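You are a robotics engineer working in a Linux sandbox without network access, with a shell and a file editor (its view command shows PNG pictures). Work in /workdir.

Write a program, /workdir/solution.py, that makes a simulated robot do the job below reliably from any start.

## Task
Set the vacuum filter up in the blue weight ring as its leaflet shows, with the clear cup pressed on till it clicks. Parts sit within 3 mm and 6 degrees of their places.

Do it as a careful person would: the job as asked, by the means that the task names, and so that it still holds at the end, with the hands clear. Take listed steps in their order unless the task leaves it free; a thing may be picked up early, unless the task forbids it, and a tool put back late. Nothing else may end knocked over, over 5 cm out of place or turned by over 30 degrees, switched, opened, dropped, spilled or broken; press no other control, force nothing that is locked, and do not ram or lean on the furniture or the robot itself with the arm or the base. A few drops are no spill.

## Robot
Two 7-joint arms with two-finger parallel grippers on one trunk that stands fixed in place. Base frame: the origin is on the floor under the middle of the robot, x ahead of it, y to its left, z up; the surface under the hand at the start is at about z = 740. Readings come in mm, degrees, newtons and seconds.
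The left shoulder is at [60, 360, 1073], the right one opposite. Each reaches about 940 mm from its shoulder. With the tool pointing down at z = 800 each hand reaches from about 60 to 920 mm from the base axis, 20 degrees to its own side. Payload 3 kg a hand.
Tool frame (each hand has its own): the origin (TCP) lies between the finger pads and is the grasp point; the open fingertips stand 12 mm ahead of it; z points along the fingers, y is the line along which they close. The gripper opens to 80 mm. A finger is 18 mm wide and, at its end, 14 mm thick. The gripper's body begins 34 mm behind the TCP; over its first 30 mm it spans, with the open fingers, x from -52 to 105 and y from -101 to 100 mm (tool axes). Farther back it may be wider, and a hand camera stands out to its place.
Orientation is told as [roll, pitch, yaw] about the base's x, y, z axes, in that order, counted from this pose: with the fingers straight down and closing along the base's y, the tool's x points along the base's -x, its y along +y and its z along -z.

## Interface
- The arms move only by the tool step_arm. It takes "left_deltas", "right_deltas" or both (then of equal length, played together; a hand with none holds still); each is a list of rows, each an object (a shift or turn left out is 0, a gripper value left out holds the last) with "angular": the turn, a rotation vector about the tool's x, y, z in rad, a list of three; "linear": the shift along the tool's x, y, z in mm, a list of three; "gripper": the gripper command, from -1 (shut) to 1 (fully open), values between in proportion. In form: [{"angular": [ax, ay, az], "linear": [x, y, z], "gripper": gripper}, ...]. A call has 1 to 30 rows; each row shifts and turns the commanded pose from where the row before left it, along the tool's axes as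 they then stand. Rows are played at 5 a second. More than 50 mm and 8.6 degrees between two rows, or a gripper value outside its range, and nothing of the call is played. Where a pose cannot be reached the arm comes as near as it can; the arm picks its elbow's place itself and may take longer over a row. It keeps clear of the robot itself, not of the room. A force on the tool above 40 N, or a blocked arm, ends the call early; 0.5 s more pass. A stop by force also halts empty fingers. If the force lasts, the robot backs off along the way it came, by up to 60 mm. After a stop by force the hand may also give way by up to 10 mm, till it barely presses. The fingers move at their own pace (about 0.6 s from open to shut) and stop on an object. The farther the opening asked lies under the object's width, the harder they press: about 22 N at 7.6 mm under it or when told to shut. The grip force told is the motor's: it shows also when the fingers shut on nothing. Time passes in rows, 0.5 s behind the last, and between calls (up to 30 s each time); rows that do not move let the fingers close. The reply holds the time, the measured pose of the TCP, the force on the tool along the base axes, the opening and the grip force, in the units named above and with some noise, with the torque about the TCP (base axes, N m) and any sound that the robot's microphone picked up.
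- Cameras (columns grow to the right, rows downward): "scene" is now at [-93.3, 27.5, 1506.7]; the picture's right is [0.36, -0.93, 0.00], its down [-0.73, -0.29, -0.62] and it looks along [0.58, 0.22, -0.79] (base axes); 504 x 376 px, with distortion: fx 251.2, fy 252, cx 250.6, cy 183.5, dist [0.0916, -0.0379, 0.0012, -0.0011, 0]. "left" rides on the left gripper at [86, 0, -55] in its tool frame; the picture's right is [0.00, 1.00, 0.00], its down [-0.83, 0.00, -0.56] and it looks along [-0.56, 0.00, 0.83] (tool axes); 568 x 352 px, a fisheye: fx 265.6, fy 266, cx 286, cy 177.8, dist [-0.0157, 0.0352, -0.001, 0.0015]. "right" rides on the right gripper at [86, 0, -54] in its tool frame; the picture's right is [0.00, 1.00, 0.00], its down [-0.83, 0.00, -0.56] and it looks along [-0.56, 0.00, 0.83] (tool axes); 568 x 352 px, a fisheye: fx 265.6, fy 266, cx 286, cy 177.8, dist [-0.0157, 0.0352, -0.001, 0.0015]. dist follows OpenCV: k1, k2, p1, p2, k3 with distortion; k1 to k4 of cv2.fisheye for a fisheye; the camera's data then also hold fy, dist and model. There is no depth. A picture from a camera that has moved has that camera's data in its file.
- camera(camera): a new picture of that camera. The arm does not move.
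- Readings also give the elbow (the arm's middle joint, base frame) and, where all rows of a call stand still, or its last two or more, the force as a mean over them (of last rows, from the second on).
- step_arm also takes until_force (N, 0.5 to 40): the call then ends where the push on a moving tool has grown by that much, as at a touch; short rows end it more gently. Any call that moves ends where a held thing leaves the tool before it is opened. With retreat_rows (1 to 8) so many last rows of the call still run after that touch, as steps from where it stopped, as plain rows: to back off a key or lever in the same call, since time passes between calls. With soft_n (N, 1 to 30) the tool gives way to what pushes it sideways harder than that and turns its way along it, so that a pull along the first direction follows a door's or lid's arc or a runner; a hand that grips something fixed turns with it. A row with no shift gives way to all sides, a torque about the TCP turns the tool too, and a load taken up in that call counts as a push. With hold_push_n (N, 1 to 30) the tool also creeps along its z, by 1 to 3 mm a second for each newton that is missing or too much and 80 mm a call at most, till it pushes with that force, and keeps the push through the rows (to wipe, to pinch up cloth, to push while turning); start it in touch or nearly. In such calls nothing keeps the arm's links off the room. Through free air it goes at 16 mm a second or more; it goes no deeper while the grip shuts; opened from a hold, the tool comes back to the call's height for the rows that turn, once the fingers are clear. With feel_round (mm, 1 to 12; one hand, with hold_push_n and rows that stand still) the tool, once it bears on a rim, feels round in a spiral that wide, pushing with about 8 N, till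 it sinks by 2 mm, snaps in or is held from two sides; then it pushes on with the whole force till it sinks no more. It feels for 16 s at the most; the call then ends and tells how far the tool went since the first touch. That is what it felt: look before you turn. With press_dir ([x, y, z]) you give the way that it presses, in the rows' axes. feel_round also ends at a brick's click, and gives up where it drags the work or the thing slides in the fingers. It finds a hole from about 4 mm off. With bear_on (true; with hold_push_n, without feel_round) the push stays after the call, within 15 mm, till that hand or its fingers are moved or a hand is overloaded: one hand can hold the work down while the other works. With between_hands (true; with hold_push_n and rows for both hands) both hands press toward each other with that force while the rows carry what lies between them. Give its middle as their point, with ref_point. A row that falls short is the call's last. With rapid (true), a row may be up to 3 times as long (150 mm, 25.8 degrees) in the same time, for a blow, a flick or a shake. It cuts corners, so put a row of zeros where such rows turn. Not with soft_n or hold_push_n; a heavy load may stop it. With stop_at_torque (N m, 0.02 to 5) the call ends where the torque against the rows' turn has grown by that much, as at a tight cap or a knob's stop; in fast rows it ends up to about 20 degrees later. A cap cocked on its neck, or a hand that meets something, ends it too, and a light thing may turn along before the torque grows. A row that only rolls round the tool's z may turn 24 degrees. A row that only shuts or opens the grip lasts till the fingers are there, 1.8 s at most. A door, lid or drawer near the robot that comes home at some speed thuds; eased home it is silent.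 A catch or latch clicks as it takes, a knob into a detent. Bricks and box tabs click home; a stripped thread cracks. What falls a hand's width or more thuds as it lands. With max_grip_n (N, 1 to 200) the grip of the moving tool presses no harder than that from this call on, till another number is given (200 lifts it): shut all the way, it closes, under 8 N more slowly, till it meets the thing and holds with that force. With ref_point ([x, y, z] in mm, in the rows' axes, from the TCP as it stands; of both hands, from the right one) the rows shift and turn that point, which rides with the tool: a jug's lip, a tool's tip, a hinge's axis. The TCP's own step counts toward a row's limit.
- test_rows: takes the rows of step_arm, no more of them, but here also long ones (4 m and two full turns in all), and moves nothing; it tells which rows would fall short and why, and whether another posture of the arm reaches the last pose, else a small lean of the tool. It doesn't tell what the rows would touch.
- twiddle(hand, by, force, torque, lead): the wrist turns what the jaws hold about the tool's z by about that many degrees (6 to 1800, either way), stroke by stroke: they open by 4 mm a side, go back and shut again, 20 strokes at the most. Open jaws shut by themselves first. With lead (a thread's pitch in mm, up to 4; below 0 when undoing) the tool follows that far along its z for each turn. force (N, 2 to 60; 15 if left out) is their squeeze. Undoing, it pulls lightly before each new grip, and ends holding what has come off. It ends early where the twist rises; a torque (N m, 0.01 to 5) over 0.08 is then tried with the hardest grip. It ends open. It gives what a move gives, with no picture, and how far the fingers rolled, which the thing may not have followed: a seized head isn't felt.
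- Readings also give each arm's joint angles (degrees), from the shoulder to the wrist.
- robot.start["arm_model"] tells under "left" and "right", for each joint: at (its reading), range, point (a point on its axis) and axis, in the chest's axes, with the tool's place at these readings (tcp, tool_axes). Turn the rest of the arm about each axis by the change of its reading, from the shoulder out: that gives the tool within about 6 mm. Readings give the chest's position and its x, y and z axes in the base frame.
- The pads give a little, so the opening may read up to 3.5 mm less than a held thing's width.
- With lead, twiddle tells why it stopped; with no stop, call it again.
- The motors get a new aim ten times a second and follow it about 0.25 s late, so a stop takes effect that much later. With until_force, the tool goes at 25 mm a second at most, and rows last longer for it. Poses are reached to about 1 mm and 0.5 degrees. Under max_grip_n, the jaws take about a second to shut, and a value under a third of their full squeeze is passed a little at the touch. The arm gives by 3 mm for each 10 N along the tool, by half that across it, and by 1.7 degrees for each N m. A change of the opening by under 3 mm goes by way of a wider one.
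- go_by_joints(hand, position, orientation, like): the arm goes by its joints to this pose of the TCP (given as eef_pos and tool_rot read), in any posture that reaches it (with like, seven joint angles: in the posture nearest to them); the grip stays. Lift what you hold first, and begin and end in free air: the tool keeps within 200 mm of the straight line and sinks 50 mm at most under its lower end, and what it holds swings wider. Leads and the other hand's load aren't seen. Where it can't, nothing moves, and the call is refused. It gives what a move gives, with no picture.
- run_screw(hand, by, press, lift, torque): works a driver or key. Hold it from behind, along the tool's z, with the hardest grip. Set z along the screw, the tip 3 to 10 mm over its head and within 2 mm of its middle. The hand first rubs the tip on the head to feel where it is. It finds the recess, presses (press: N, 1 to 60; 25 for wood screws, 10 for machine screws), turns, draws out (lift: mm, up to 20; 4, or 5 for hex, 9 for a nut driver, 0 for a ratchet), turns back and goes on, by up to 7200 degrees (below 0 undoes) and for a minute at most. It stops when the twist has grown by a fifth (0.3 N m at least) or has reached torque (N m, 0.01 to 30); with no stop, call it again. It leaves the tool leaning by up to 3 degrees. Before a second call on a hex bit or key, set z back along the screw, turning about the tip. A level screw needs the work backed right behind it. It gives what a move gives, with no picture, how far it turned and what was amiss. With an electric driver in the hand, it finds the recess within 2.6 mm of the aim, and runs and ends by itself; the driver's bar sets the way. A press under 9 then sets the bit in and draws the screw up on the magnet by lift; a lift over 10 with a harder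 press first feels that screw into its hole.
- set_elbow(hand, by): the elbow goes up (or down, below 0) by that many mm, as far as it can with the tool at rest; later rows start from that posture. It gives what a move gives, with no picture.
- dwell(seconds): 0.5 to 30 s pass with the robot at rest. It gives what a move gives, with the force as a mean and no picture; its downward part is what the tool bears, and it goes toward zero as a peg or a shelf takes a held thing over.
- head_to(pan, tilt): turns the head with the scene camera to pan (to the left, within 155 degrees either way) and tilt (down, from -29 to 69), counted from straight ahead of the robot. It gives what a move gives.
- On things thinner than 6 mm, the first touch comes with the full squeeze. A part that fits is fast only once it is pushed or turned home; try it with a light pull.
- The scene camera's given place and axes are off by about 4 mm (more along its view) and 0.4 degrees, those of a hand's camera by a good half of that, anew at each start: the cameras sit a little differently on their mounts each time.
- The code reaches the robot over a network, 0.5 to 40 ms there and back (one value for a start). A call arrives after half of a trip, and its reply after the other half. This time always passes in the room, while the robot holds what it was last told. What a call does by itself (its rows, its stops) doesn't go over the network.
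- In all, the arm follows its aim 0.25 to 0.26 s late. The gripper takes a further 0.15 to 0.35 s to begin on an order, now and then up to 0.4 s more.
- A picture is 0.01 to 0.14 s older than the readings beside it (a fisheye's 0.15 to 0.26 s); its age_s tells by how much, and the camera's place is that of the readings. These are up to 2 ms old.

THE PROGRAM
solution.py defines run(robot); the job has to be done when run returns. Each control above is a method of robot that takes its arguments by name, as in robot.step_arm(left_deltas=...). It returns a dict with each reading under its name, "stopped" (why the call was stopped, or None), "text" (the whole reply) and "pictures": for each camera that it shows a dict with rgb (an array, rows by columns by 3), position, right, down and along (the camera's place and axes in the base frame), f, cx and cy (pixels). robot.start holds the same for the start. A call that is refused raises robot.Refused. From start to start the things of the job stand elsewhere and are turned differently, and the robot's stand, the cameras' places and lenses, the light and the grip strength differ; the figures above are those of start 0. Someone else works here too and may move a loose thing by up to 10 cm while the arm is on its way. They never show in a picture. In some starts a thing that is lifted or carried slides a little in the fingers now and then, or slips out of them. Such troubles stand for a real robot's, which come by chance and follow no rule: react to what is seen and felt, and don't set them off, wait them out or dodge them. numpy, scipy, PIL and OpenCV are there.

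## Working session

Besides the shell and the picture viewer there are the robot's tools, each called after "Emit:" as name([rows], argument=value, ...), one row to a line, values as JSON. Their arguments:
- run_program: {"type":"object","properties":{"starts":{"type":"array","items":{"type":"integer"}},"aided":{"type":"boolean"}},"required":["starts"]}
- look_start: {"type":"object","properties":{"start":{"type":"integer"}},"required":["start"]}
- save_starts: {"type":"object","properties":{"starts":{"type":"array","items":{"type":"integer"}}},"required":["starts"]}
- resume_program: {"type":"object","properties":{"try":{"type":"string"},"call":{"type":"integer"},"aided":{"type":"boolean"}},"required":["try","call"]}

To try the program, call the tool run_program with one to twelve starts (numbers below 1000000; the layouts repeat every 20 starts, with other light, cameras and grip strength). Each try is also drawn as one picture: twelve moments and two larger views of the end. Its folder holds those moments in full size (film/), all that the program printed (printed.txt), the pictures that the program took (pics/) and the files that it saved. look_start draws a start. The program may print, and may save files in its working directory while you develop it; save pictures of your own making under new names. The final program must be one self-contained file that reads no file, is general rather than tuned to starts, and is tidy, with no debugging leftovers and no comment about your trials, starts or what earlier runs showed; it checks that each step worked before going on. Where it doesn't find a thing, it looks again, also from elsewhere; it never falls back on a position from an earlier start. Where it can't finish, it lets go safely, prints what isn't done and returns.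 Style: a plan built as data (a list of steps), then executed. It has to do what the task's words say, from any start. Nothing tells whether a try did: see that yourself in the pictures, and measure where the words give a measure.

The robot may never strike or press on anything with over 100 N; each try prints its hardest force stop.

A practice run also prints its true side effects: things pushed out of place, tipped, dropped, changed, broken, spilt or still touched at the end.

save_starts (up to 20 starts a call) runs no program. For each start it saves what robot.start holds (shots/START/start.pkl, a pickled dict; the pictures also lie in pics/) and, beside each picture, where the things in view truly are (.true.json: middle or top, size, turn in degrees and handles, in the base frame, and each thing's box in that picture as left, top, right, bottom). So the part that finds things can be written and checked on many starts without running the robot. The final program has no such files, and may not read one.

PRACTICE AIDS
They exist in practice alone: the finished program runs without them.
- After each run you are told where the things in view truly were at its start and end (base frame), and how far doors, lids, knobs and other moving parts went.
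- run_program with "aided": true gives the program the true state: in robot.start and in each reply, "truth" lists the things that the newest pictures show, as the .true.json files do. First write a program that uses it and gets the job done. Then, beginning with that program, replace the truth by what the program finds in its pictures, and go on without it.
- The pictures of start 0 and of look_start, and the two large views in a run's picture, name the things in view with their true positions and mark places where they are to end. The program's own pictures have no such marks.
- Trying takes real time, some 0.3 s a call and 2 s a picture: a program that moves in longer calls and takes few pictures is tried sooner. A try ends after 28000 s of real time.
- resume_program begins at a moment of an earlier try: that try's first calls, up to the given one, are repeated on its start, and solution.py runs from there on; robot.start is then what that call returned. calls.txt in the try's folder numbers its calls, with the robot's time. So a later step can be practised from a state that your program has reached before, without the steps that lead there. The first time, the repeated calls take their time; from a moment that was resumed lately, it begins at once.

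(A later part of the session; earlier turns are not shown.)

```bash
cd /workdir; ls runs | tail -8; wc -l dev/p*.py; cat runs/019_start41/notes.txt
```

```text
016_start2
016_start4
016_start7
016_start9
017_start2
018_start2
019_start41
019_start43
  299 dev/p1.py
  198 dev/p2.py
   59 dev/p3.py
  199 dev/p4.py
  553 dev/p5.py
   45 dev/p9.py
   27 dev/prof.py
 1380 total
  39 v9   cal      weight ring sup 0.91/778 foot [514.6 -54.1 740. ] tilt 0.0 err [-0.4 -0.1 -0.4] ttilt 0 [-4.7  0.5  1.   0.1  0.4  0.3]
  55 v13  cal      weight ring sup 0.94/775 foot [515.  -54.3 740. ] tilt 0.0 err [-0.  -0.3 -0.4] ttilt 0 [ 1.1 -1.8  1.8 -0.1  0.1  0.1]
  58 v13  grasp    flask       direct True right cost 3.5 [ 0.  0. 50.] lean 0 29.5
  64 v14  look     flask       sup 0.69/321 foot [413.8 105.2 740. ] tilt 0.0 err [-0.3 -0.1  0.1] ttilt 0
  68 v15  look     flask       sup 0.74/390 foot [413.9 105.4 740. ] tilt 0.0 err [-0.2  0.1  0.1] ttilt 0
  82 v16  slid     flask       sup 0.40/345 foot [515.4 -52.  787.6] tilt 0.4 err [-1.   0.9  0.7] ttilt 0 holderr [-1.   0.9  0.1] by [0.  0.  0.6]
  82 v16  free     flask       sup 0.71/347 foot [515.9 -52.6 788. ] tilt 0.4 err [-0.8  0.1  1.1] ttilt 0 by [ 0.6 -0.6  0.4] 
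  82 v16  target   weight ring sup 0.83/232 foot [514.7 -54.1 740. ] tilt 0.0 err [-0.3 -0.1 -0.4] ttilt 0
  87 v16  down     flask       off [ 0.2  0.6 11.7] True clicks 0
  89 v17  slid     flask       sup 0.43/161 foot [514.6 -54.2 759.7] tilt 0.2 err [-0.8  0.4  0.8] ttilt 0 holderr [-0.8  0.4  0.8] by [0. 0. 0.]
  89 v17  free     flask       sup 0.48/346 foot [512.1 -57.5 761.6] tilt 0.7 err [-3.1 -2.4  2.6] ttilt 0 by [-2.5 -3.2  1.9] 
  93 v18  slid     flask       sup 0.41/345 foot [513.7 -54.7 786.5] tilt 0.3 err [-0.6  1.1  0.6] ttilt 0 holderr [-0.6  1.1  0.6] by [0. 0. 0.]
  93 v18  free     flask       sup 0.73/349 foot [514.2 -55.3 786.9] tilt 0.2 err [-0.4  0.3  1. ] ttilt 0 by [ 0.5 -0.6  0.4] USED
  93 v18  target   weight ring sup 0.83/232 foot [514.7 -53.7 740. ] tilt 0.0 err [-0.3  0.3 -0.4] ttilt 0
 101 v18  down     flask       off [-0.1  0.7  1.3] True clicks 0
 105 v19  placed   flask       sup 0.78/151 foot [514.8 -52.9 747.7] tilt 0.6 err [ 0.   0.2 -0.2] ttilt 0 off [-0.2  0.4 -0.3]
 108 v19  grasp    bung        direct True left cost 6.6 [  0. -10.  70.] lean 10 35.5
 113 v20  look     bung        sup 0.97/133 foot [ 310.8 -136.1  740. ] tilt 0.0 err [-0.2 -0.1  0.5] ttilt 0
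 116 v21  look     bung        sup 0.94/141 foot [ 310.8 -135.8  740. ] tilt 0.0 err [-0.2  0.2  0.5] ttilt 0
 133 v22  slid     bung        sup 0.86/79 foot [514.4 -53.6 872.2] tilt 0.0 err [-0.6  0.4  0.7] ttilt 0 holderr [-0.6  0.4  0.4] by [0.  0.  0.3]
 133 v22  free     bung        sup 0.91/80 foot [515.  -53.8 871.9] tilt 0.2 err [-0.   0.3  0.4] ttilt 0 by [ 0.6 -0.2 -0.3] 
 133 v22  target   flask       sup 0.76/173 foot [515.  -53.2 748. ] tilt 0.0 err [0.6 0.3 0.1] ttilt 0
 142 v22  down     bung        off [-0.2 -0.4  0.4] True clicks 0
 146 v23  placed   bung        sup 0.93/132 foot [515.2 -54.  837.8] tilt 0.6 err [0.  0.1 0.3] ttilt 0 off [ 0.  -0.7 -0.2]
 149 v23  grasp    funnel base direct True right cost 3.5 [ 0.  0. 20.] lean 0 58.5
 153 v24  look     funnel base sup 0.88/256 foot [ 588.8 -205.1  746. ] tilt 0.0 err [-0.2 -0.1 -0.2] ttilt 0
 157 v25  look     funnel base sup 0.76/254 foot [ 589.2 -205.4  746. ] tilt 0.0 err [ 0.2 -0.4 -0.2] ttilt 0
 169 v26  slid     funnel base sup 0.57/164 foot [514.8 -53.8 883.8] tilt 0.2 err [-0.2  0.  -0.4] ttilt 0 holderr [-0.2  0.  -0.6] by [0.  0.  0.2]
 169 v26  free     funnel base sup 0.77/174 foot [513.2 -55.4 884.5] tilt 1.4 err [-1.1 -1.1  0.3] ttilt 0 by [-1.6 -1.6  0.7] USED
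 169 v26  target   bung        sup 0.98/113 foot [514.3 -53.7 838. ] tilt 0.0 err [-0.7  0.3  0.5] ttilt 0
 179 v26  down     funnel base off [0.6 0.3 1. ] True clicks 0
 183 v27  placed   funnel base sup 0.82/268 foot [515.4 -52.9 830.8] tilt 0.4 err [-0.4 -0.  -0.4] ttilt 0 off [ 1.3  0.7 -0.2]
 186 v27  grasp    sieve       direct True left cost 5.1 [  -0.   -0. -100.] lean 0 43
 192 v28  look     sieve       sup 0.99/145 foot [ 514.3 -228.5  790. ] tilt 0.0 err [-0.7 -0.5 -0.2] ttilt 0
 196 v29  look     sieve       sup 0.98/146 foot [ 514.4 -228.8  790. ] tilt 0.0 err [-0.6 -0.8 -0.2] ttilt 0
 211 v30  slid     sieve       sup 1.00/75 foot [517.1 -51.9 918.5] tilt 0.4 err [0.1 0.1 0.3] ttilt 0 holderr [ 0.1  0.1 -0.1] by [0.  0.  0.4]
 211 v30  free     sieve       sup 1.00/74 foot [517.  -51.9 918.5] tilt 0.6 err [-0.   0.1  0.4] ttilt 0 by [-0.2  0.   0. ] 
 211 v30  target   funnel base sup 0.81/202 foot [515.6 -53.1 831. ] tilt 0.0 err [-0.4 -0.1 -0.2] ttilt 0
 214 v30  down     sieve       off [-0.1  0.3  0.8] True clicks 0
 218 v31  placed   sieve       sup 0.83/147 foot [515.2 -54.2 883.8] tilt 4.5 err [ 0.3 -1.3 -0.3] ttilt 0 off [-0.3 -1.2 -0.2]
 219 v31  grasp    filter disc direct True left cost 10.3 [  -0.   -0. -110.] lean 0 43
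 224 v32  look     filter disc sup 0.90/140 foot [ 443.  -250.8  790. ] tilt 0.0 err [-0.   0.2 -0. ] ttilt 0
 227 v33  look     filter disc sup 0.91/144 foot [ 442.7 -250.5  790. ] tilt 0.0 err [-0.3  0.5 -0. ] ttilt 0
 242 v34  slid     filter disc sup 0.90/77 foot [513.2 -54.1 920. ] tilt 0.2 err [ 0.2 -0.1  0. ] ttilt 0 holderr [ 0.2 -0.1 -0.2] by [0.  0.  0.2]
 242 v34  free     filter disc sup 0.89/78 foot [513.1 -54.6 919.7] tilt 0.5 err [ 0.1 -0.6 -0.3] ttilt 0 by [-0.1 -0.6 -0.4] 
 242 v34  target   funnel base sup 0.83/210 foot [515.6 -53.3 831. ] tilt 0.0 err [-0.4 -0.3 -0.2] ttilt 0
 246 v34  down     filter disc off [0.  0.2 0.7] True clicks 0
 250 v35  placed   filter disc sup 0.81/140 foot [513.9 -51.5 890.6] tilt 1.1 err [-1.   1.6  2.6] ttilt 0 off [-1.6  1.9  2.6]
 259 v37  placed   filter disc sup 0.76/266 foot [515.3 -53.1 888.1] tilt 1.1 err [ 0.3 -0.1  0.1] ttilt 0 off [-0.3  0.2  0.1]
 262 v37  grasp    cup         direct True right cost 3.5 [ 0.  0. 50.] lean 0 48.5
 267 v38  look     cup         sup 0.91/334 foot [331.9 -44.1 740. ] tilt 0.0 err [-0.1 -0.1  0.2] ttilt 0
 271 v39  look     cup         sup 0.87/419 foot [331.8 -44.3 740. ] tilt 0.0 err [-0.2 -0.3  0.2] ttilt 0
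 283 v40  slid     cup         sup 0.53/218 foot [518.6 -55.6 912.7] tilt 0.1 err [ 0.6 -0.6 -0.1] ttilt 0 holderr [ 0.6 -0.6 -0.2] by [0.  0.  0.1]
 283 v40  free     cup         sup 0.56/218 foot [518.3 -55.9 912.7] tilt 1.8 err [ 1.2 -0.2 -0.1] ttilt 0 by [-0.2 -0.3 -0. ] 
 283 v40  target   funnel base sup 0.65/224 foot [515.9 -53.4 831. ] tilt 0.0 err [-0.1 -0.4 -0.2] ttilt 0
   [call 288 t 440] ['heard: snap'] stopped in row 8 (right hand): the force on the tool changed by as muc [377.5, 496.5, 1076.7] [515.7, -51.7, 933.2]
 288 v40  down     cup         off [ 0.1  1.6 -0.1] True clicks 1
 292 v41  placed   cup         sup 0.82/373 foot [515.  -53.2 882.3] tilt 0.5 err [-0.7 -0.1  0.5] ttilt 0 off [-0.6  0.3  0.3]
 293 v41  grasp    lid         direct True right cost 3.5 [ 0.  0. 50.] lean 0 15
 297 v42  look     lid         sup 0.97/220 foot [340.1 205.3 740. ] tilt 0.0 err [0.1 0.3 0.6] ttilt 0
 301 v43  look     lid         sup 0.68/203 foot [340.6 206.  740. ] tilt 0.0 err [0.6 1.  0.6] ttilt 0
 310 v44  slid     lid         sup 0.89/102 foot [512.4 -56.2 970.3] tilt 0.1 err [ 0.4 -0.2 -1.1] ttilt 1 holderr [ 0.4 -0.2 -0.2] by [ 0.   0.  -0.9]
 310 v44  free     lid         sup 0.97/97 foot [511.9 -56.6 971.7] tilt 0.5 err [-0.2 -0.7  0.3] ttilt 1 by [-0.5 -0.4  1.3] 
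 310 v44  target   cup         sup 0.72/245 foot [515.5 -52.6 882. ] tilt 0.0 err [-0.5  0.4  0.2] ttilt 0
 315 v44  down     lid         off [ 0.1  0.3 -1.5] True clicks 0
 319 v45  placed   lid         sup 0.99/217 foot [514.5 -53.  943.7] tilt 1.2 err [-0.7 -0.1  1.3] ttilt 0 off [-1.2 -0.5  0.7]
```

```bash
cd /workdir; cat dev/p1.py
```

```text
"""Set up the vacuum filter in its weight ring, as the leaflet shows.

Lengths are in mm and angles in degrees, in the robot's base frame. Every part is a body of
revolution; the hand cameras find it by its colour and measure it by its outline.
"""
import re
from dataclasses import dataclass, replace
from functools import cached_property
from itertools import product

import cv2
import numpy as np
from scipy import ndimage, signal
from scipy.spatial.transform import Rotation

TABLE = 740.0
UP = np.array([0.0, 0.0, 1.0])


# ------------------------------------------------------------------------------------ the parts

@dataclass(frozen=True)
class Part:
    name: str
    colour: str
    profile: tuple      # outer shape: (radius, height over the foot), from the foot upward
    probes: tuple       # slices (radius, height) that show the colour, the widest first
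    grips: tuple = ()   # bands (height, width) to hold it by; only the first leaves its seat free
    rims: tuple = ()    # circles (radius, height) that show inside the outline
    bore: tuple = ()    # the recess in its top: (radius, height), from the top downward
    tilts: tuple = (0,)  # at which it comes to rest on a table
    rest: float = 0.0   # height of the foot over the table where the part is laid out

    @property
    def height(self):
        return self.profile[-1][1]

    @property
    def radius(self):
        return max(r for r, _ in self.profile)

    @property
    def flat(self):
        """Plates are the same on both sides."""
        return self.height < 8

    @property
    def sure(self):
        """The share of its outline that the pictures have to bear out."""
        return 0.36 if 'glass' in self.colour else 0.55

    @cached_property
    def _distances(self):
        section = np.zeros((4 * int(self.height + 100), 8 * int(self.radius + 50)), np.uint8)
        middle = section.shape[1] // 2
        side = [(4 * r, 4 * (h + 50)) for r, h in self.profile + self.bore]
        corners = [(middle + r, h) for r, h in side] + [(middle - r, h) for r, h in side[::-1]]
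        cv2.fillPoly(section, [np.round(corners).astype(np.int32)], 1)
        inside, outside = ndimage.distance_transform_edt(section), ndimage.distance_transform_edt(1 - section)
        return (outside - np.maximum(inside - 1, 0))[:, middle:] / 4

    def distance(self, pose, points):
        """How far each point is from the part (below 0 inside it; only true up to 50)."""
        local = (points - pose.foot) @ pose.frame
        cells = [4 * (local[..., 2] + 50), 4 * np.hypot(local[..., 0], local[..., 1])]
        return ndimage.map_coordinates(self._distances, cells, order=1, mode='nearest')

    def hull(self, pose):
        """Points on the circles of the profile."""
        angles = np.linspace(0, 2 * np.pi, 16, endpoint=False)
        return pose.place(np.array([(r * np.cos(a), r * np.sin(a), h) for r, h in self.profile for a in angles]))

    def lowest(self, pose):
        return min(pose.at(h)[2] - r * np.hypot(*pose.axis[:2]) for r, h in self.profile)

    def middle(self, pose):
        return pose.at(self.height / 2)


RING = Part('weight ring', 'blue', profile=((60, 0), (60, 25.3)), probes=((60, 25),))
FLASK = Part('flask', 'green glass',
             profile=((30.6, 0), (32.9, 3), (32.6, 11.5), (14.9, 69.4), (14.8, 104.2)),
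             probes=((32, 5), (23, 38), (14.5, 102)), grips=((96, 29.5),), rims=((30.3, 4.2), (14.5, 104.2)),
             tilts=(0, 92, 101))
BUNG = Part('bung', 'red', profile=((9.2, 0), (10.7, 14.5), (17.8, 14.5), (17.8, 23)),
            probes=((18, 19),), grips=((19, 35.5), (6, 19.5)), rims=((5.5, 22),), bore=((6.3, 23), (5, 21.5), (5, 10)),
            tilts=(0, 60, 90, 180))
BASE = Part('funnel base', 'white',
            profile=((4.9, 0), (4.9, 30), (12, 30), (26.7, 46.8), (29.8, 48.5), (29.8, 50), (26.1, 51.6), (26.1, 59.6)),
            probes=((29, 51), (26, 59)), grips=((49.5, 58.5), (12, 9.8)), rims=((22.9, 59),),
            bore=((22.9, 59.6), (22.9, 53)), tilts=(0, 62, 111, 180), rest=6)
SIEVE = Part('sieve', 'blue', profile=((21.2, 0), (21.8, 0.7), (21.8, 3.7)), probes=((22, 3),), grips=((1.8, 43),), rest=50)
DISC = Part('filter disc', 'cream', profile=((21.2, 0), (21.7, 0.7), (21.7, 6)), probes=((22, 4),), grips=((3, 43),), rest=50)
CUP = Part('cup', 'blue glass', profile=((29.8, 0), (29.8, 15.8), (24.5, 16.5), (24.5, 68.4)),
           probes=((29.5, 12), (24, 67)), grips=((48, 48.5), (7, 59.5)), rims=((24.5, 68.4), (21.4, 11.2)),
           tilts=(0, 96, 180))
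LID = Part('lid', 'green', profile=((20.3, 0), (20.3, 7.4), (26.4, 7.4), (27.1, 9), (26.4, 10.4), (7.5, 10.4), (7.5, 27.2)),
           probes=((27, 8),), grips=((21.5, 15), (9, 53.5), (3, 40.5)), tilts=(0, 138, 180))


@dataclass
class Pose:
    """Where a part is: the middle of its foot, and its axes (the third is the one it is round about)."""
    foot: np.ndarray
    frame: np.ndarray

    @property
    def axis(self):
        return self.frame[:, 2]

    @property
    def tilt(self):
        return angle_between(self.axis, UP)

    def at(self, height):
        return self.foot + height * self.axis

    def place(self, points):
        return self.foot + points @ self.frame.T

    def shifted(self, by):
        return Pose(self.foot + by, self.frame)

    def spun(self, angle):
        return Pose(self.foot, self.frame @ leaning(0, angle))


def unit(v):
    return v / (np.linalg.norm(v, axis=-1, keepdims=True) + 1e-12)


def angle_between(a, b):
    return float(np.degrees(np.arccos(np.clip(np.dot(unit(a), unit(b)), -1, 1))))


def turn(rotvec):
    return Rotation.from_rotvec(rotvec, degrees=True).as_matrix()


def ramp(value, low, high):
    return np.clip((value - low) / (high - low), 0, 1)


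def upright(xy, z):
    return Pose(np.array([xy[0], xy[1], z], float), np.eye(3))


def leaning(tilt, heading):
    """Axes whose third leans from the vertical toward the heading, and whose second is level."""
    (ct, ch), (st, sh) = np.cos(np.radians([tilt, heading])), np.sin(np.radians([tilt, heading]))
    return np.array([[ch * ct, -sh, ch * st], [sh * ct, ch, sh * st], [-st, 0, ct]])


# --------------------------------------------------------------------------------- the pictures

class Camera:
    """A hand camera: how it sits on the tool, and how the bare table looks in it."""
    PLACE = np.array([85.7, 0.0, -54.0])
    AXES = Rotation.from_euler('xyz', [-34.2, 0, 90], degrees=True).as_matrix()

    def __init__(self):
        self.error = np.zeros(6)
        self.table_rgb = None

    def mount(self):
        return self.PLACE + self.error[:3], self.AXES @ turn(self.error[3:])


class View:
    """One picture of a hand camera, placed by the tool's own readings."""

    def __init__(self, camera, picture, tcp, axes, gap):
        self.camera, self.lens, self.tcp, self.axes, self.gap = camera, picture, tcp, axes, gap
        self.rgb = picture['rgb'].astype(np.float32) + 4
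        self.clear = self._clear_of_hand()
        if camera.table_rgb is None:
            camera.table_rgb = self._table_colour()
        red, green, blue = np.moveaxis(self.rgb / camera.table_rgb, -1, 0)
        self.slopes = self._slopes(np.dstack([red - green, blue - green, (red + green + blue) / 3]))
        red, green, blue = np.moveaxis(np.log(cv2.GaussianBlur(self.rgb, (0, 0), 0.9) / camera.table_rgb), -1, 0)
        self.tones = red - green, blue - green, (red + green + blue) / 3

    @property
    def eye(self):
        return self.tcp + self.axes @ self.camera.mount()[0]

    def project(self, points):
        place, axes = self.camera.mount()
        ray = ((points - self.tcp) @ self.axes - place) @ axes
        off = np.hypot(ray[..., 0], ray[..., 1]) + 1e-9
        theta = np.minimum(np.arctan2(off, ray[..., 2]), 1.5)
        scale = theta * np.polyval([*self.lens['dist'][3::-1], 1], theta ** 2) / off
        return np.stack([self.lens['f'] * scale * ray[..., 0] + self.lens['cx'],
                         self.lens['fy'] * scale * ray[..., 1] + self.lens['cy']], -1)

    @staticmethod
    def sample(image, pixels):
        pixels = pixels.astype(np.float32)
        return cv2.remap(image, pixels[..., 0], pixels[..., 1], cv2.INTER_LINEAR)

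    def lookup(self, image, points):
        return ndimage.map_coordinates(image, self.project(points).T[::-1], order=0)

    def _clear_of_hand(self):
        """1 where the picture shows the room, 0 on the hand itself and beyond the lens's rim."""
        rows, cols = np.indices(self.rgb.shape[:2])
        clear = (np.hypot(cols - self.lens['cx'], rows - self.lens['cy']) < 288) & (rows < 325)
        clear = clear.astype(np.uint8)
        for side in (-1, 1):
            inner = self.gap / 2 - 3
            corners = np.array([(x, side * y, z) for x in (-13, 14)
                                for y, z in ((inner, 15), (inner + 24, 15), (inner, -40), (125, -30))])
            hull = cv2.convexHull(self.project(self.tcp + corners @ self.axes.T).round().astype(np.int32))
            cv2.fillConvexPoly(clear, hull, 0)
        return clear.astype(np.float32)

    def _slopes(self, image):
        """The image's gradients across and down, in units of each channel's grain."""
        smooth = cv2.GaussianBlur(image, (0, 0), 0.9)
        slopes = [cv2.Sobel(smooth, -1, 1, 0), cv2.Sobel(smooth, -1, 0, 1)]
        grain = 2.5 * np.percentile(np.abs(slopes[0][self.clear > 0]), 35, axis=0).astype(np.float32) + 1e-3
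        return [slope / grain for slope in slopes]

    def _table_colour(self):
        """The mean of the grey pixels that lie around the hand on the table's plane."""
        pixels = self.project(grid_points(self.tcp[:2] - 200, self.tcp[:2] + 200, 4, TABLE))
        colours = self.sample(cv2.blur(self.rgb, (5, 5)), pixels)[self.sample(self.clear, pixels) > 0.99]
        logs = np.log(colours)
        middle = np.median(logs[np.ptp(logs, axis=1) < 0.35], axis=0)
        for spread in (0.06, 0.03):
            middle = logs[(np.ptp(logs - middle, axis=1) < spread) & (abs(logs - middle).mean(1) < 0.25)].mean(0)
        return np.exp(middle).astype(np.float32)

    def shows(self, colour):
        """For each pixel, how much it looks like that colour (about 0 to 1)."""
        rg, bg, light = self.tones
        if colour == 'blue':
            return ramp(bg, 0.2, 0.45) * ramp(bg - rg, 0.3, 0.6) * ramp(bg + rg, -0.2, 0.0)
        if colour == 'red':
            return ramp(rg, 0.35, 0.7) * ramp(bg, -0.7, -0.5)
        if colour == 'green':
            return ramp(-rg, 0.15, 0.45) * ramp(-bg, 0.15, 0.4)
        if colour == 'cream':
            return ramp(np.hypot(rg - 0.07, bg + 0.19), 0.11, 0.06) * ramp(light, -0.1, 0.6)
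        if colour == 'white':
            return ramp(np.hypot(rg - 0.02, bg + 0.03), 0.09, 0.05) * ramp(light, -0.1, 0.4)
        if colour == 'paper':
            return ramp(abs(rg), 0.16, 0.12) * ramp(abs(bg), 0.19, 0.15) * ramp(light, -0.1, 0.1)
        if colour == 'table':
            return ramp(np.hypot(rg, bg), 0.07, 0.045) * ramp(light, -0.9, -0.7) * ramp(light, 0.5, 0.4)
        tint = {'green glass': (-0.085, -0.028), 'blue glass': (-0.042, 0.01)}[colour]
        along = (rg * tint[0] + bg * tint[1]) / np.dot(tint, tint)
        return np.clip(along, 0, 1) * ramp(np.hypot(rg - tint[0], bg - tint[1]), 0.075, 0.03) * ramp(light, -0.7, -0.45)


def grid_points(low, high, step, z):
    xs, ys = np.meshgrid(np.arange(low[0], high[0], step), np.arange(low[1], high[1], step), indexing='ij')
    return np.dstack([xs, ys, np.full(xs.shape, z)])


def disc_mean(image, outer, inner=-1.0, order=0):
    """The mean of an image over a disc or an annulus around each cell (radii in cells).

    With order 2 the image holds doubled gradient angles, and the mean tells how well they run round the cell.
    """
    span = np.arange(-int(outer) - 1, int(outer) + 2)
    spoke = span[:, None] + 1j * span
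    kernel = ramp(abs(spoke), outer + 0.5, outer - 0.5) * ramp(abs(spoke), inner - 0.5, inner + 0.5)
    kernel = kernel / kernel.sum() * np.exp(-1j * order * np.angle(spoke))
    return signal.fftconvolve(image, kernel if order else kernel.real, 'same').real


def likely_places(part, views, z, low, high, step=2.5):
    """Places in the box where the colours and round edges suit the part, upright with its foot at z: best first."""
    border = int(part.radius / step) + 5
    low, high = np.subtract(low, border * step), np.add(high, border * step)
    total = weight = 0.0
    for view in views:
        shown = view.shows(part.colour).astype(np.float32)
        seen, score = [], 0.0
        for radius, height in part.probes:
            pixels = view.project(grid_points(low, high, step, z + height))
            clear = view.sample(view.clear, pixels)
            layer = view.sample(shown, pixels) * clear
            if not seen:
                band = (radius + 12) / step, (radius + 4) / step
                score = -disc_mean(layer, *band) / (disc_mean(clear, *band) + 0.02)
            seen.append(disc_mean(clear, radius / step))
            slopes = np.gradient(view.sample(view.tones[2], pixels))
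            doubled = (slopes[0] + 1j * slopes[1]) ** 2
            rounded = disc_mean(clear * doubled / (abs(doubled) + 2e-4), radius / step + 0.7, radius / step - 0.7, 2)
            inside = disc_mean(layer, (radius - 1) / step) / (seen[-1] + 0.02)
            score = score + (inside + ndimage.maximum_filter(rounded, 2)) / len(part.probes)
        trust = ramp(np.mean(seen, axis=0), 0.6, 0.95)
        total, weight = total + trust * score, weight + trust
    score = total / np.maximum(weight, 1.0)
    best = (score == ndimage.maximum_filter(score, 13)) & (score > 0.1)
    cells = border + np.argwhere(best[border:-border, border:-border])
    return sorted(((float(score[tuple(cell)]), low + step * cell) for cell in cells), key=lambda place: -place[0])
```

```bash
cd /workdir; cat dev/p2.py dev/p3.py
```

```text
# --------------------------------------------------------------------------- fitting the outline

def blocked(part, pose, points, eye, both_ways=False):
    """Whether the part lies on the sight line in front of each point (or, both ways, also behind it)."""
    toward = unit(eye - points)
    reach = np.hypot(part.radius, part.height / 2)
    nearest = np.sum((part.middle(pose) - points) * toward, axis=1)
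    steps = nearest[:, None] + np.arange(-reach, reach, 1.0)
    inside = part.distance(pose, points[:, None] + steps[..., None] * toward[:, None]) < -0.3
    return np.any(inside & (both_ways | (steps > 0)), axis=1)


def edge_points(part, pose, view, others):
    """The points of the part at which the view should show an edge, with their tangents (part's frame)."""
    eye = view.eye
    local = (eye - pose.foot) @ pose.frame
    spacing = max(1.5, np.linalg.norm(local) / 110)
    points, tangents, outer = [], [], []
    for number, (radius, height) in enumerate(part.profile + part.rims):
        angles = np.linspace(0, 2 * np.pi, int(2 * np.pi * radius / spacing) + 4, endpoint=False)
        cos, sin = np.cos(angles), np.sin(angles)
        points += [np.column_stack([radius * cos, radius * sin, np.full(len(cos), height)])]
        tangents += [np.column_stack([-sin, cos, 0 * cos])]
        outer += [number < len(part.profile)] * len(cos)
    for (r0, h0), (r1, h1) in zip(part.profile, part.profile[1:]):
        graze = (r0 + (r1 - r0) * (local[2] - h0) / (h1 - h0 + 1e-9)) / (np.hypot(*local[:2]) + 1e-9)
        count = int(np.hypot(r1 - r0, h1 - h0) / spacing)
        for side in (-1, 1) if abs(graze) < 1 and count else ():
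            angle = np.arctan2(local[1], local[0]) + side * np.arccos(graze)
            start, end = (np.array([r * np.cos(angle), r * np.sin(angle), h]) for r, h in ((r0, h0), (r1, h1)))
            points += [start + np.outer((np.arange(count) + 0.5) / count, end - start)]
            tangents += [np.tile(unit(end - start), (count, 1))]
            outer += [True] * count
    points, tangents, outer = np.vstack(points), np.vstack(tangents), np.array(outer)
    world = pose.place(points)
    keep = (view.lookup(view.clear, world) > 0) & (world[:, 2] > TABLE - 1)
    keep[outer] &= ~blocked(part, pose, world[outer], eye, both_ways=True)
    if 'glass' not in part.colour:
        keep[~outer] &= ~blocked(part, pose, world[~outer], eye)
    for other, other_pose in others:
        keep &= ~blocked(other, other_pose, world, eye)
    return points[keep], tangents[keep]


def edge_pixels(pose, view, points, tangents):
    """Where edge points lie in the picture, and their normals there."""
    pixels = view.project(pose.place(points))
    return pixels, unit(view.project(pose.place(points + 0.1 * tangents)) - pixels)[:, ::-1] * [1, -1]


def edge_strength(view, pixels, normals, offsets):
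    """How clearly an edge crosses each normal at each offset, in units of the picture's grain."""
    spots = pixels[:, None] + offsets[None, :, None] * normals[:, None]
    across, down = (view.sample(slope, spots) for slope in view.slopes)
    nx, ny = normals[:, 0, None, None], normals[:, 1, None, None]
    strength = np.linalg.norm(across * nx + down * ny, axis=-1) - np.linalg.norm(across * ny - down * nx, axis=-1)
    return np.maximum(strength, 0) * view.sample(view.clear, spots)


@dataclass
class Fit:
    pose: Pose
    support: float      # the share of the outline that lies on an edge of the pictures
    points: int


def align(part, views, pose_of, count, others=()):
    """Lay the part's outline on the pictures' edges; pose_of turns `count` standard scores into a pose."""
    def measure(scores, offsets):
        strengths, gains = [np.zeros((0, len(offsets)))], [np.zeros((0, count))]
        for view in views:
            pose = pose_of(scores)
            points, tangents = edge_points(part, pose, view, others)
            if len(points) < 8:
                continue
            pixels, normals = edge_pixels(pose, view, points, tangents)
            strengths.append(edge_strength(view, pixels, normals, offsets))
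            moved = [view.project(pose_of(scores + 0.01 * step).place(points)) for step in np.eye(count)]
            gains.append(100 * np.sum((np.array(moved) - pixels) * normals, axis=-1).T)
        return np.vstack(strengths), np.vstack(gains)

    scores, support = np.zeros(count), np.zeros(0)
    draws = np.random.default_rng(0).uniform(-2, 2, (1000 * min(count, 4), count))
    for spread, blur in ((1.0, 2.0), (0.35, 1.0), (0.12, 0.5)):
        offsets = np.arange(-40, 40.1, 0.5)
        strength, gain = measure(scores, offsets)
        if not len(gain):
            return Fit(pose_of(scores), 0.0, 0)
        merit = ndimage.gaussian_filter1d(np.log1p(strength / 3), blur, axis=1)
        cells = np.clip(np.round(2 * spread * gain @ draws.T).astype(int) + 80, 0, 160)
        tried = scores + spread * draws
        scores = tried[np.argmax(np.take_along_axis(merit, cells, axis=1).mean(0) - 0.004 * np.sum(tried ** 2, axis=1))]
    for width in (2.5, 2.0, 1.5, 1.5):
        offsets = np.arange(-width, width + 0.01, 0.25)
        strength, gain = measure(scores, offsets)
        peak = strength.argmax(axis=1)
        crest = strength ** 2 * (abs(offsets - offsets[peak, None]) < 0.6)
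        found = crest @ offsets / (crest.sum(axis=1) + 1e-9)
        clarity = ramp(strength.max(axis=1, initial=0), 1.5, 4) * (abs(offsets[peak]) < width)
        step = np.zeros(count)
        for _ in range(5):
            weight = clarity / (1 + ((found - gain @ step) / 0.6) ** 2)
            normal = gain.T @ (weight[:, None] * gain) + np.eye(count)
            step = np.linalg.solve(normal, gain.T @ (weight * found) - scores)
        scores = scores + step
        support = clarity * ramp(abs(found - gain @ step), 1.4, 0.7)
    return Fit(pose_of(scores), float(support.sum() / max(len(support), 30)), len(support))


def fit_pose(part, views, guess, shifts, turns=(), pivot=None, others=()):
    """Refine a guess that may be off by about the given shifts, and turns about the pivot."""
    shifts, turns = np.reshape(shifts, (-1, 3)), np.reshape(turns, (-1, 3))
    pivot = guess.foot if pivot is None else pivot

    def pose_of(scores):
        rotation = turn(scores[len(shifts):] @ turns)
        return Pose(pivot + rotation @ (guess.foot - pivot) + scores[:len(shifts)] @ shifts, rotation @ guess.frame)

    return align(part, views, pose_of, len(shifts) + len(turns), others)


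def sideways(amount):
    return amount * np.eye(3)[:2]


def calibrate(camera, views, guess):
    """Find how the camera sits on the tool from views of the ring at several turns and heights."""
    def pose_of(scores):
        camera.error = scores[2:] * [2, 2, 2, 0.2, 0.2, 0.2]
        return guess.shifted(scores[:2] @ sideways(3))

    return align(RING, views, pose_of, 8)


def resting(part, xy, frame):
    """The pose in which the part, so turned, touches the table with its middle over the spot."""
    pose = Pose(np.r_[xy, 0] - part.height / 2 * frame[:, 2], frame)
    return pose.shifted((TABLE - part.lowest(pose)) * UP)


def likeness_fields(part, view):
    """The blurred share of the part's colour; and its gradient with the edges' doubled directions."""
    shown = cv2.GaussianBlur(view.shows(part.colour).astype(np.float32), (0, 0), 2.5)
    doubled = np.sum((view.slopes[0] + 1j * view.slopes[1]) ** 2, axis=-1)
    doubled = ndimage.gaussian_filter(doubled / (abs(doubled) + 12), 2.0)
    edges = np.dstack([*np.gradient(6 * shown)[::-1], doubled.real, doubled.imag]) * view.clear[..., None]
    return shown, edges.astype(np.float32)


def best_shift(part, views, fields, pose, shifts):
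    """Slide the part's outline over the views; return the best score and the pose that has it."""
    score = np.zeros(len(shifts))
    core = np.array([pose.at(height) for _, height in part.probes])
    for view, (shown, edges) in zip(views, fields):
        points, tangents = edge_points(part, pose.shifted(shifts.mean(0)), view, ())
        if len(points) >= 20:
            some = np.linspace(0, len(points) - 1, 40).astype(int)
            nx, ny = edge_pixels(pose, view, points[some], tangents[some])[1].T
            e = view.sample(edges, view.project(shifts[:, None] + pose.place(points[some]))).transpose(2, 0, 1)
            score += np.mean(abs(e[0] * nx + e[1] * ny) + e[2] * (nx ** 2 - ny ** 2) + e[3] * 2 * nx * ny, axis=1)
            score += 0.5 * view.sample(shown, view.project(shifts[:, None] + core)).mean(axis=1)
    return score.max(), pose.shifted(shifts[score.argmax()])


def refit(part, views, pose, others, spread=2.0):
    """Refine a pose: along the table if the part lies as it does on a table, else in every way."""
    settled = abs(part.lowest(pose) - TABLE) < 0.01 and min(abs(pose.tilt - tilt) for tilt in part.tilts) < 0.01
    if settled or pose.tilt < 0.01:
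        return fit_pose(part, views, pose, sideways(spread), 2 * spread * UP, part.middle(pose), others)
    return fit_pose(part, views, pose, spread * np.eye(3), 2 * spread * pose.frame.T[:2], part.middle(pose), others)


def any_pose(part, views, spot, rises, others, propped):
    """Find the part near the spot, lying in any way: on the table or, where propped allows, about one of the rises higher."""
    fields = [likeness_fields(part, view) for view in views]

    def best_guesses(tilts, heights, count):
        shifts = np.vstack([grid_points((-27, -27), (28, 28), 3, height).reshape(-1, 3) for height in heights])
        guesses = [best_shift(part, views, fields, resting(part, spot, leaning(tilt, heading)), shifts) for tilt in tilts
                   for heading in np.linspace(0, 360, max(1, round(24 * np.sin(np.radians(tilt)))), endpoint=False)]
        return [pose for _, pose in sorted(guesses, key=lambda guess: -guess[0])[:count]]

    fits = [(refit(part, views, pose, others, 3), 0.1) for tilt in part.tilts for pose in best_guesses([tilt], [0], 2)]
    for pose in best_guesses(range(0, 91 if part.flat else 181, 15), rises, 6):
        fit = fit_pose(part, views, pose, 3 * np.eye(3), 6 * pose.frame.T[:2], part.middle(pose), others)
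        if part.lowest(fit.pose) > TABLE - 2 and propped(fit.pose):
            fits.append((fit, 0))
    return max(fits, key=lambda entry: entry[0].support + entry[1])[0]


def colour_share(part, views, pose):
    """How much of the part's colour the views show where it is thought to be."""
    points = part.hull(pose)
    points += 0.3 * (part.middle(pose) - points)
    shown = sum(view.lookup(view.shows(part.colour) * view.clear, points).sum() for view in views)
    return shown / (sum(view.lookup(view.clear, points).sum() for view in views) + 1)


# ------------------------------------------------------------------------------ what is in the way

class Clutter:
    """The things on the table that are no parts of the filter, as a field of distances."""
    LOW, HIGH, STEP = np.array([100.0, -700.0]), np.array([1050.0, 700.0]), 5.0
    LOW_THINGS, LEAFLET_HEIGHT, LEAFLET_SLOPE = 88, 275, 1.8

    def __init__(self, views, places):
        cells = grid_points(self.LOW, self.HIGH, self.STEP, TABLE)
        spots = np.array([pose.foot for pose in places.values()])
        bare = [self._bare_table(view, spots) for view in views]
        self.heights = self._carve(views, bare, cells, on_table=cells[..., 0] > spots[:, 0].min() - 40)
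        for part, pose in places.items():
            reach, ground = (58, 40) if part.rest else (part.radius + 20, 0)
            own = np.linalg.norm(cells[..., :2] - pose.foot[:2], axis=-1) < reach
            self.heights[own] = np.minimum(self.heights[own], ground)
        self._raise_leaflets(views, bare, cells)
        levels = np.arange(0, self.LEAFLET_HEIGHT + 60, self.STEP)
        self.distances = self.STEP * ndimage.distance_transform_edt(levels >= self.heights[..., None])

    @staticmethod
    def _bare_table(view, spots):
        """The smooth grey regions of the picture that lie around the given spots."""
        light = cv2.GaussianBlur(view.tones[2], (0, 0), 0.7)
        smooth = (view.shows('table') * view.clear > 0.5) & (np.hypot(*np.gradient(light)) < 0.022)
        regions, count = ndimage.label(ndimage.binary_opening(smooth, iterations=2))
        around = np.vstack([grid_points(spot[:2] - 80, spot[:2] + 80, 8, TABLE).reshape(-1, 3) for spot in spots])
        hits = np.bincount(view.lookup(regions, around), minlength=count + 1)
        hits[0] = 0
        return ndimage.binary_dilation((hits > 0.3 * hits.max())[regions], np.ones((3, 3))).astype(np.float32)

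    def _carve(self, views, bare, cells, on_table):
        """Each cell stands as high as no view sees bare table through it."""
        heights, standing = np.zeros(cells.shape[:2]), on_table.copy()
        for height in range(4, self.LOW_THINGS, 8):
            seen = [view.lookup(mask, cells[standing] + height * UP) for view, mask in zip(views, bare)]
            standing[standing] = np.sum(seen, axis=0) == 0
            heights[standing] = height + 4
        return heights * ndimage.binary_opening(heights > 0, np.ones((3, 3)))

    def _raise_leaflets(self, views, bare, cells):
        """Wide white things are leaflets, which lean back from their front edge."""
        white = seen = 0.0
        for view, mask in zip(views, bare):
            pixels = view.project(cells)
            white = white + view.sample((view.shows('paper') * view.clear * (1 - mask)).astype(np.float32), pixels)
            seen = seen + view.sample(view.clear, pixels)
        paper = ndimage.binary_closing((white > 0.5 * seen) & (self.heights > 0), np.ones((3, 15)))
        paper = ndimage.binary_dilation(ndimage.binary_opening(paper, np.ones((4, 30))), np.ones((3, 3)),
                                        iterations=10, mask=self.heights > 44)
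        behind = np.maximum.accumulate(paper, axis=0)
        depth = ndimage.maximum_filter1d(np.cumsum(behind, axis=0), 7, axis=1) * self.STEP
        self.heights = np.where(behind, np.minimum(self.LEAFLET_SLOPE * depth, self.LEAFLET_HEIGHT), self.heights)

    def distance(self, points):
        cells = (points - [*self.LOW, TABLE]) / self.STEP
        return ndimage.map_coordinates(self.distances, np.moveaxis(cells, -1, 0), order=1, mode='nearest')
```

```bash
cd /workdir; cat dev/p4.py
```

```text
# ------------------------------------------------------------------------------------- the arms

class Setback(Exception):
    """Something did not go as meant; the step may be tried again."""


STILL = {'linear': [0, 0, 0]}
FINGERS_DOWN = np.diag([-1.0, 1.0, -1.0])


def tool_axes(angles):
    return Rotation.from_euler('xyz', angles, degrees=True).as_matrix() @ FINGERS_DOWN


def tool_angles(axes):
    return Rotation.from_matrix(axes @ FINGERS_DOWN).as_euler('xyz', degrees=True)


def wrapped(angle):
    return (angle + 180) % 360 - 180


class Link:
    """The robot's controls, with the latest readings and the number of clicks heard."""

    def __init__(self, robot):
        self.robot, self.readings, self.clicks = robot, dict(robot.start), 0

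    def call(self, control, **arguments):
        try:
            reply = getattr(self.robot, control)(**arguments)
        except self.robot.Refused as refusal:
            raise Setback(f'{control} was refused: {refusal}') from refusal
        self.readings.update(reply)
        self.clicks += bool(re.search('heard:.*(snap|click)', reply.get('text', '')))
        return reply


class Arm:
    """One arm with its gripper and camera."""
    UPPER_ARM, FOREARM, WRIST_BACK, WRIST_ASIDE, FINGERTIP = 327.0, 393.0, 207.0, 88.0, 12.0
    BODY = np.array([(x, y, z) for x in np.linspace(-52, 105, 12) for y in np.linspace(-101, 101, 15)
                     for z in (-34, -64, -94) if z == -34 or x in (-52, 105) or abs(y) == 101])
    FINGER = np.array([(x, y, z) for x in (-9, 0, 9) for y, z in ((0, 12), (14, 12), (18, -4), (30, -18), (45, -30))])

    def __init__(self, link, side):
        self.link, self.side, self.camera = link, side, Camera()
        outward = 1 if side == 'left' else -1
        self.shoulder = np.array([60.0, 360.0 * outward, 1073.0])
        self.rest = np.array([380.0, 500.0 * outward, 1080.0])
        self.first_posture = list(link.readings[side + '_joint angles'])

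    @property
    def tcp(self):
        return np.array(self.link.readings[self.side + '_eef_pos'], float)

    @property
    def axes(self):
        return tool_axes(self.link.readings[self.side + '_tool_rot'])

    @property
    def gap(self):
        return self.link.readings[self.side + '_finger_gap']

    def bearing(self, point):
        """The direction and the level distance of a point from the shoulder."""
        dx, dy = point[:2] - self.shoulder[:2]
        return np.degrees(np.arctan2(dy, dx)), np.hypot(dx, dy)

    def wrist(self, tcp, axes):
        """With the elbow up: the wrist's centre, the direction from it to the elbow, and the elbow's axis."""
        back = self.shoulder - tcp
        centre = tcp - self.WRIST_BACK * axes[:, 2] + self.WRIST_ASIDE * unit(back - back @ axes[:, 2] * axes[:, 2])
        home, span = unit(self.shoulder - centre), np.linalg.norm(self.shoulder - centre)
        across = unit(np.array([-home[1], home[0], 0]))
        cos = np.clip((self.FOREARM ** 2 + span ** 2 - self.UPPER_ARM ** 2) / (2 * self.FOREARM * span), -1, 1)
        return centre, cos * home + np.sqrt(1 - cos ** 2) * np.cross(home, across), across

    def effort(self, tcp, axes):
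        """How stretched, folded or wound up the arm is in this pose and just above it; infinite if out of reach."""
        twist = abs(wrapped(np.degrees(np.arctan2(-axes[0, 1], axes[1, 1])) - self.bearing(tcp)[0]))
        if twist > 135 or axes[2, 2] > -0.3:
            return np.inf
        centre, forearm, across = self.wrist(tcp, axes)
        spans = [np.linalg.norm(centre + rise * UP - self.shoulder) for rise in (0, 90)]
        bent_back = np.degrees(np.arcsin(np.cross(axes[:, 2], forearm) @ across)) + 12
        if max(spans) > 703 or min(spans) < 225 or bent_back > 28:
            return np.inf
        return ((max(0, max(spans) - 600) / 60) ** 2 + (max(0, 330 - min(spans)) / 40) ** 2
                + (max(0, bent_back - 5) / 10) ** 2 + (twist / 100) ** 2)

    def fingers(self, tcp, axes, gap):
        finger = self.FINGER + [0, gap / 2, 0]
        return tcp + np.vstack([finger, finger * [1, -1, 1]]) @ axes.T

    def shape(self, tcp, axes, gap):
        """The fingers, the gripper's body and the wrist, each as points with a radius around them."""
        centre, forearm, across = self.wrist(tcp, axes)
        joints = [tcp - 150 * axes[:, 2]] + [centre + along * forearm + aside * across
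                                             for along in (0, 70, 140) for aside in (-70, 0, 70)]
        return (self.fingers(tcp, axes, gap), 0), (tcp + self.BODY @ axes.T, 0), (np.array(joints), 58)

    def over_table(self, tcp, axes, gap):
        """Whether the hand stays clear of the table."""
        return self.fingers(tcp, axes, gap)[:, 2].min() > TABLE + 0.5 and tcp[2] + min(self.BODY @ axes[2]) > TABLE + 4

    def route(self, start, end, step, swing=7.5):
        """Poses (tcp, axes) from start to end, swinging round the shoulder so that the wrist never winds up."""
        ends = []
        for tcp, axes in (start, end):
            (heading, distance), (roll, pitch, yaw) = self.bearing(tcp), tool_angles(axes)
            ends.append(np.array([heading, distance, tcp[2], roll, pitch, wrapped(yaw - heading)]))
        change = ends[1] - ends[0]
        length = np.linalg.norm([np.radians(change[0]) * max(ends[0][1], ends[1][1]), change[1], change[2]])
        angle = abs(change[3]) + abs(change[4]) + abs(change[5] + change[0])
        return [(np.r_[self.shoulder[:2] + distance * leaning(0, heading)[:2, 0], z], tool_axes([roll, pitch, twist + heading]))
                for heading, distance, z, roll, pitch, twist in np.linspace(*ends, int(max(length / step, angle / swing)) + 2)]

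    def rows(self, goals, step, swing=7.5):
        """The rows that lead through the goals, each a pose (tcp, axes)."""
        poses = [(self.tcp, self.axes)]
        for goal in goals:
            poses += self.route(poses[-1], goal, step, swing)[1:]
        return [{'linear': ((end - start) @ frame).tolist(),
                 'angular': Rotation.from_matrix(frame.T @ end_frame).as_rotvec().tolist()}
                for (start, frame), (end, end_frame) in zip(poses, poses[1:])]

    def reaches(self, tcp, axes):
        """Whether the arm can go over to the pose, down to it, and away again."""
        height = max(self.tcp[2], tcp[2] + 70)
        above = np.r_[tcp[:2], height], axes
        rows = self.rows([(np.r_[self.tcp[:2], height], self.axes), above, (tcp, axes), above, (self.rest, FINGERS_DOWN)], 150, 30)
        return 'fall short' not in self.link.call('test_rows', **{self.side + '_deltas': rows[:30]})['text']

    def play(self, rows, **options):
        """Play rows; return whether they ended at the touch that was asked for."""
        for first in range(0, len(rows), 30):
            stopped = self.link.call('step_arm', **{self.side + '_deltas': rows[first:first + 30]}, **options)['stopped']
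            if stopped and 'as was asked' in stopped:
                return True
            if stopped:
                raise Setback(stopped)
        return False

    def move(self, tcp, axes=None, step=40, within=6.0):
        """Move through free air, and correct till the tool is that near."""
        axes = self.axes if axes is None else axes
        for _ in range(4):
            if np.linalg.norm(self.tcp - tcp) < within and np.abs(self.axes - axes).max() < 0.01 * within:
                return
            self.play(self.rows([(tcp, axes)], step) + [STILL, STILL])
        if np.linalg.norm(self.tcp - tcp) > 6 or np.abs(self.axes - axes).max() > 0.06:
            raise Setback(f'the {self.side} arm does not get to {np.round(tcp)}')

    def feel(self, tcp, axes, force, step=4):
        """Move slowly till the push has grown by the force; return whether it did."""
        return self.play(self.rows([(tcp, axes)], step), until_force=force)

    def open(self, gap):
        self.play([{'gripper': float(np.clip(gap / 40 - 1, -1, 1))}, STILL])

    def close(self):
        self.play([{'gripper': -1}, STILL, STILL])

    def look(self):
        self.link.call('dwell', seconds=0.6)
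        picture = self.link.call('camera', camera=self.side)['pictures'][self.side]
        return View(self.camera, picture, self.tcp, self.axes, self.gap)


@dataclass
class Hold:
    """A part in a gripper, or a way to take it: its pose in the tool's frame and its width between the fingers."""
    arm: Arm
    part: Part
    width: float
    local: Pose

    @property
    def opening(self):
        return min(self.width + 22, 80)

    def pose(self, tcp=None, axes=None):
        """Where the part is, with the tool in that pose or where it stands."""
        tcp, axes = (self.arm.tcp, self.arm.axes) if tcp is None else (tcp, axes)
        return Pose(tcp + axes @ self.local.foot, axes @ self.local.frame)

    def tool(self, pose):
        """Where the tool is, with the part in that pose."""
        axes = pose.frame @ self.local.frame.T
        return pose.foot - axes @ self.local.foot, axes

    def set_pose(self, pose):
        self.local = Pose((pose.foot - self.arm.tcp) @ self.arm.axes, self.arm.axes.T @ pose.frame)

    def is_firm(self):
        return abs(self.arm.gap - self.width) < 3
```

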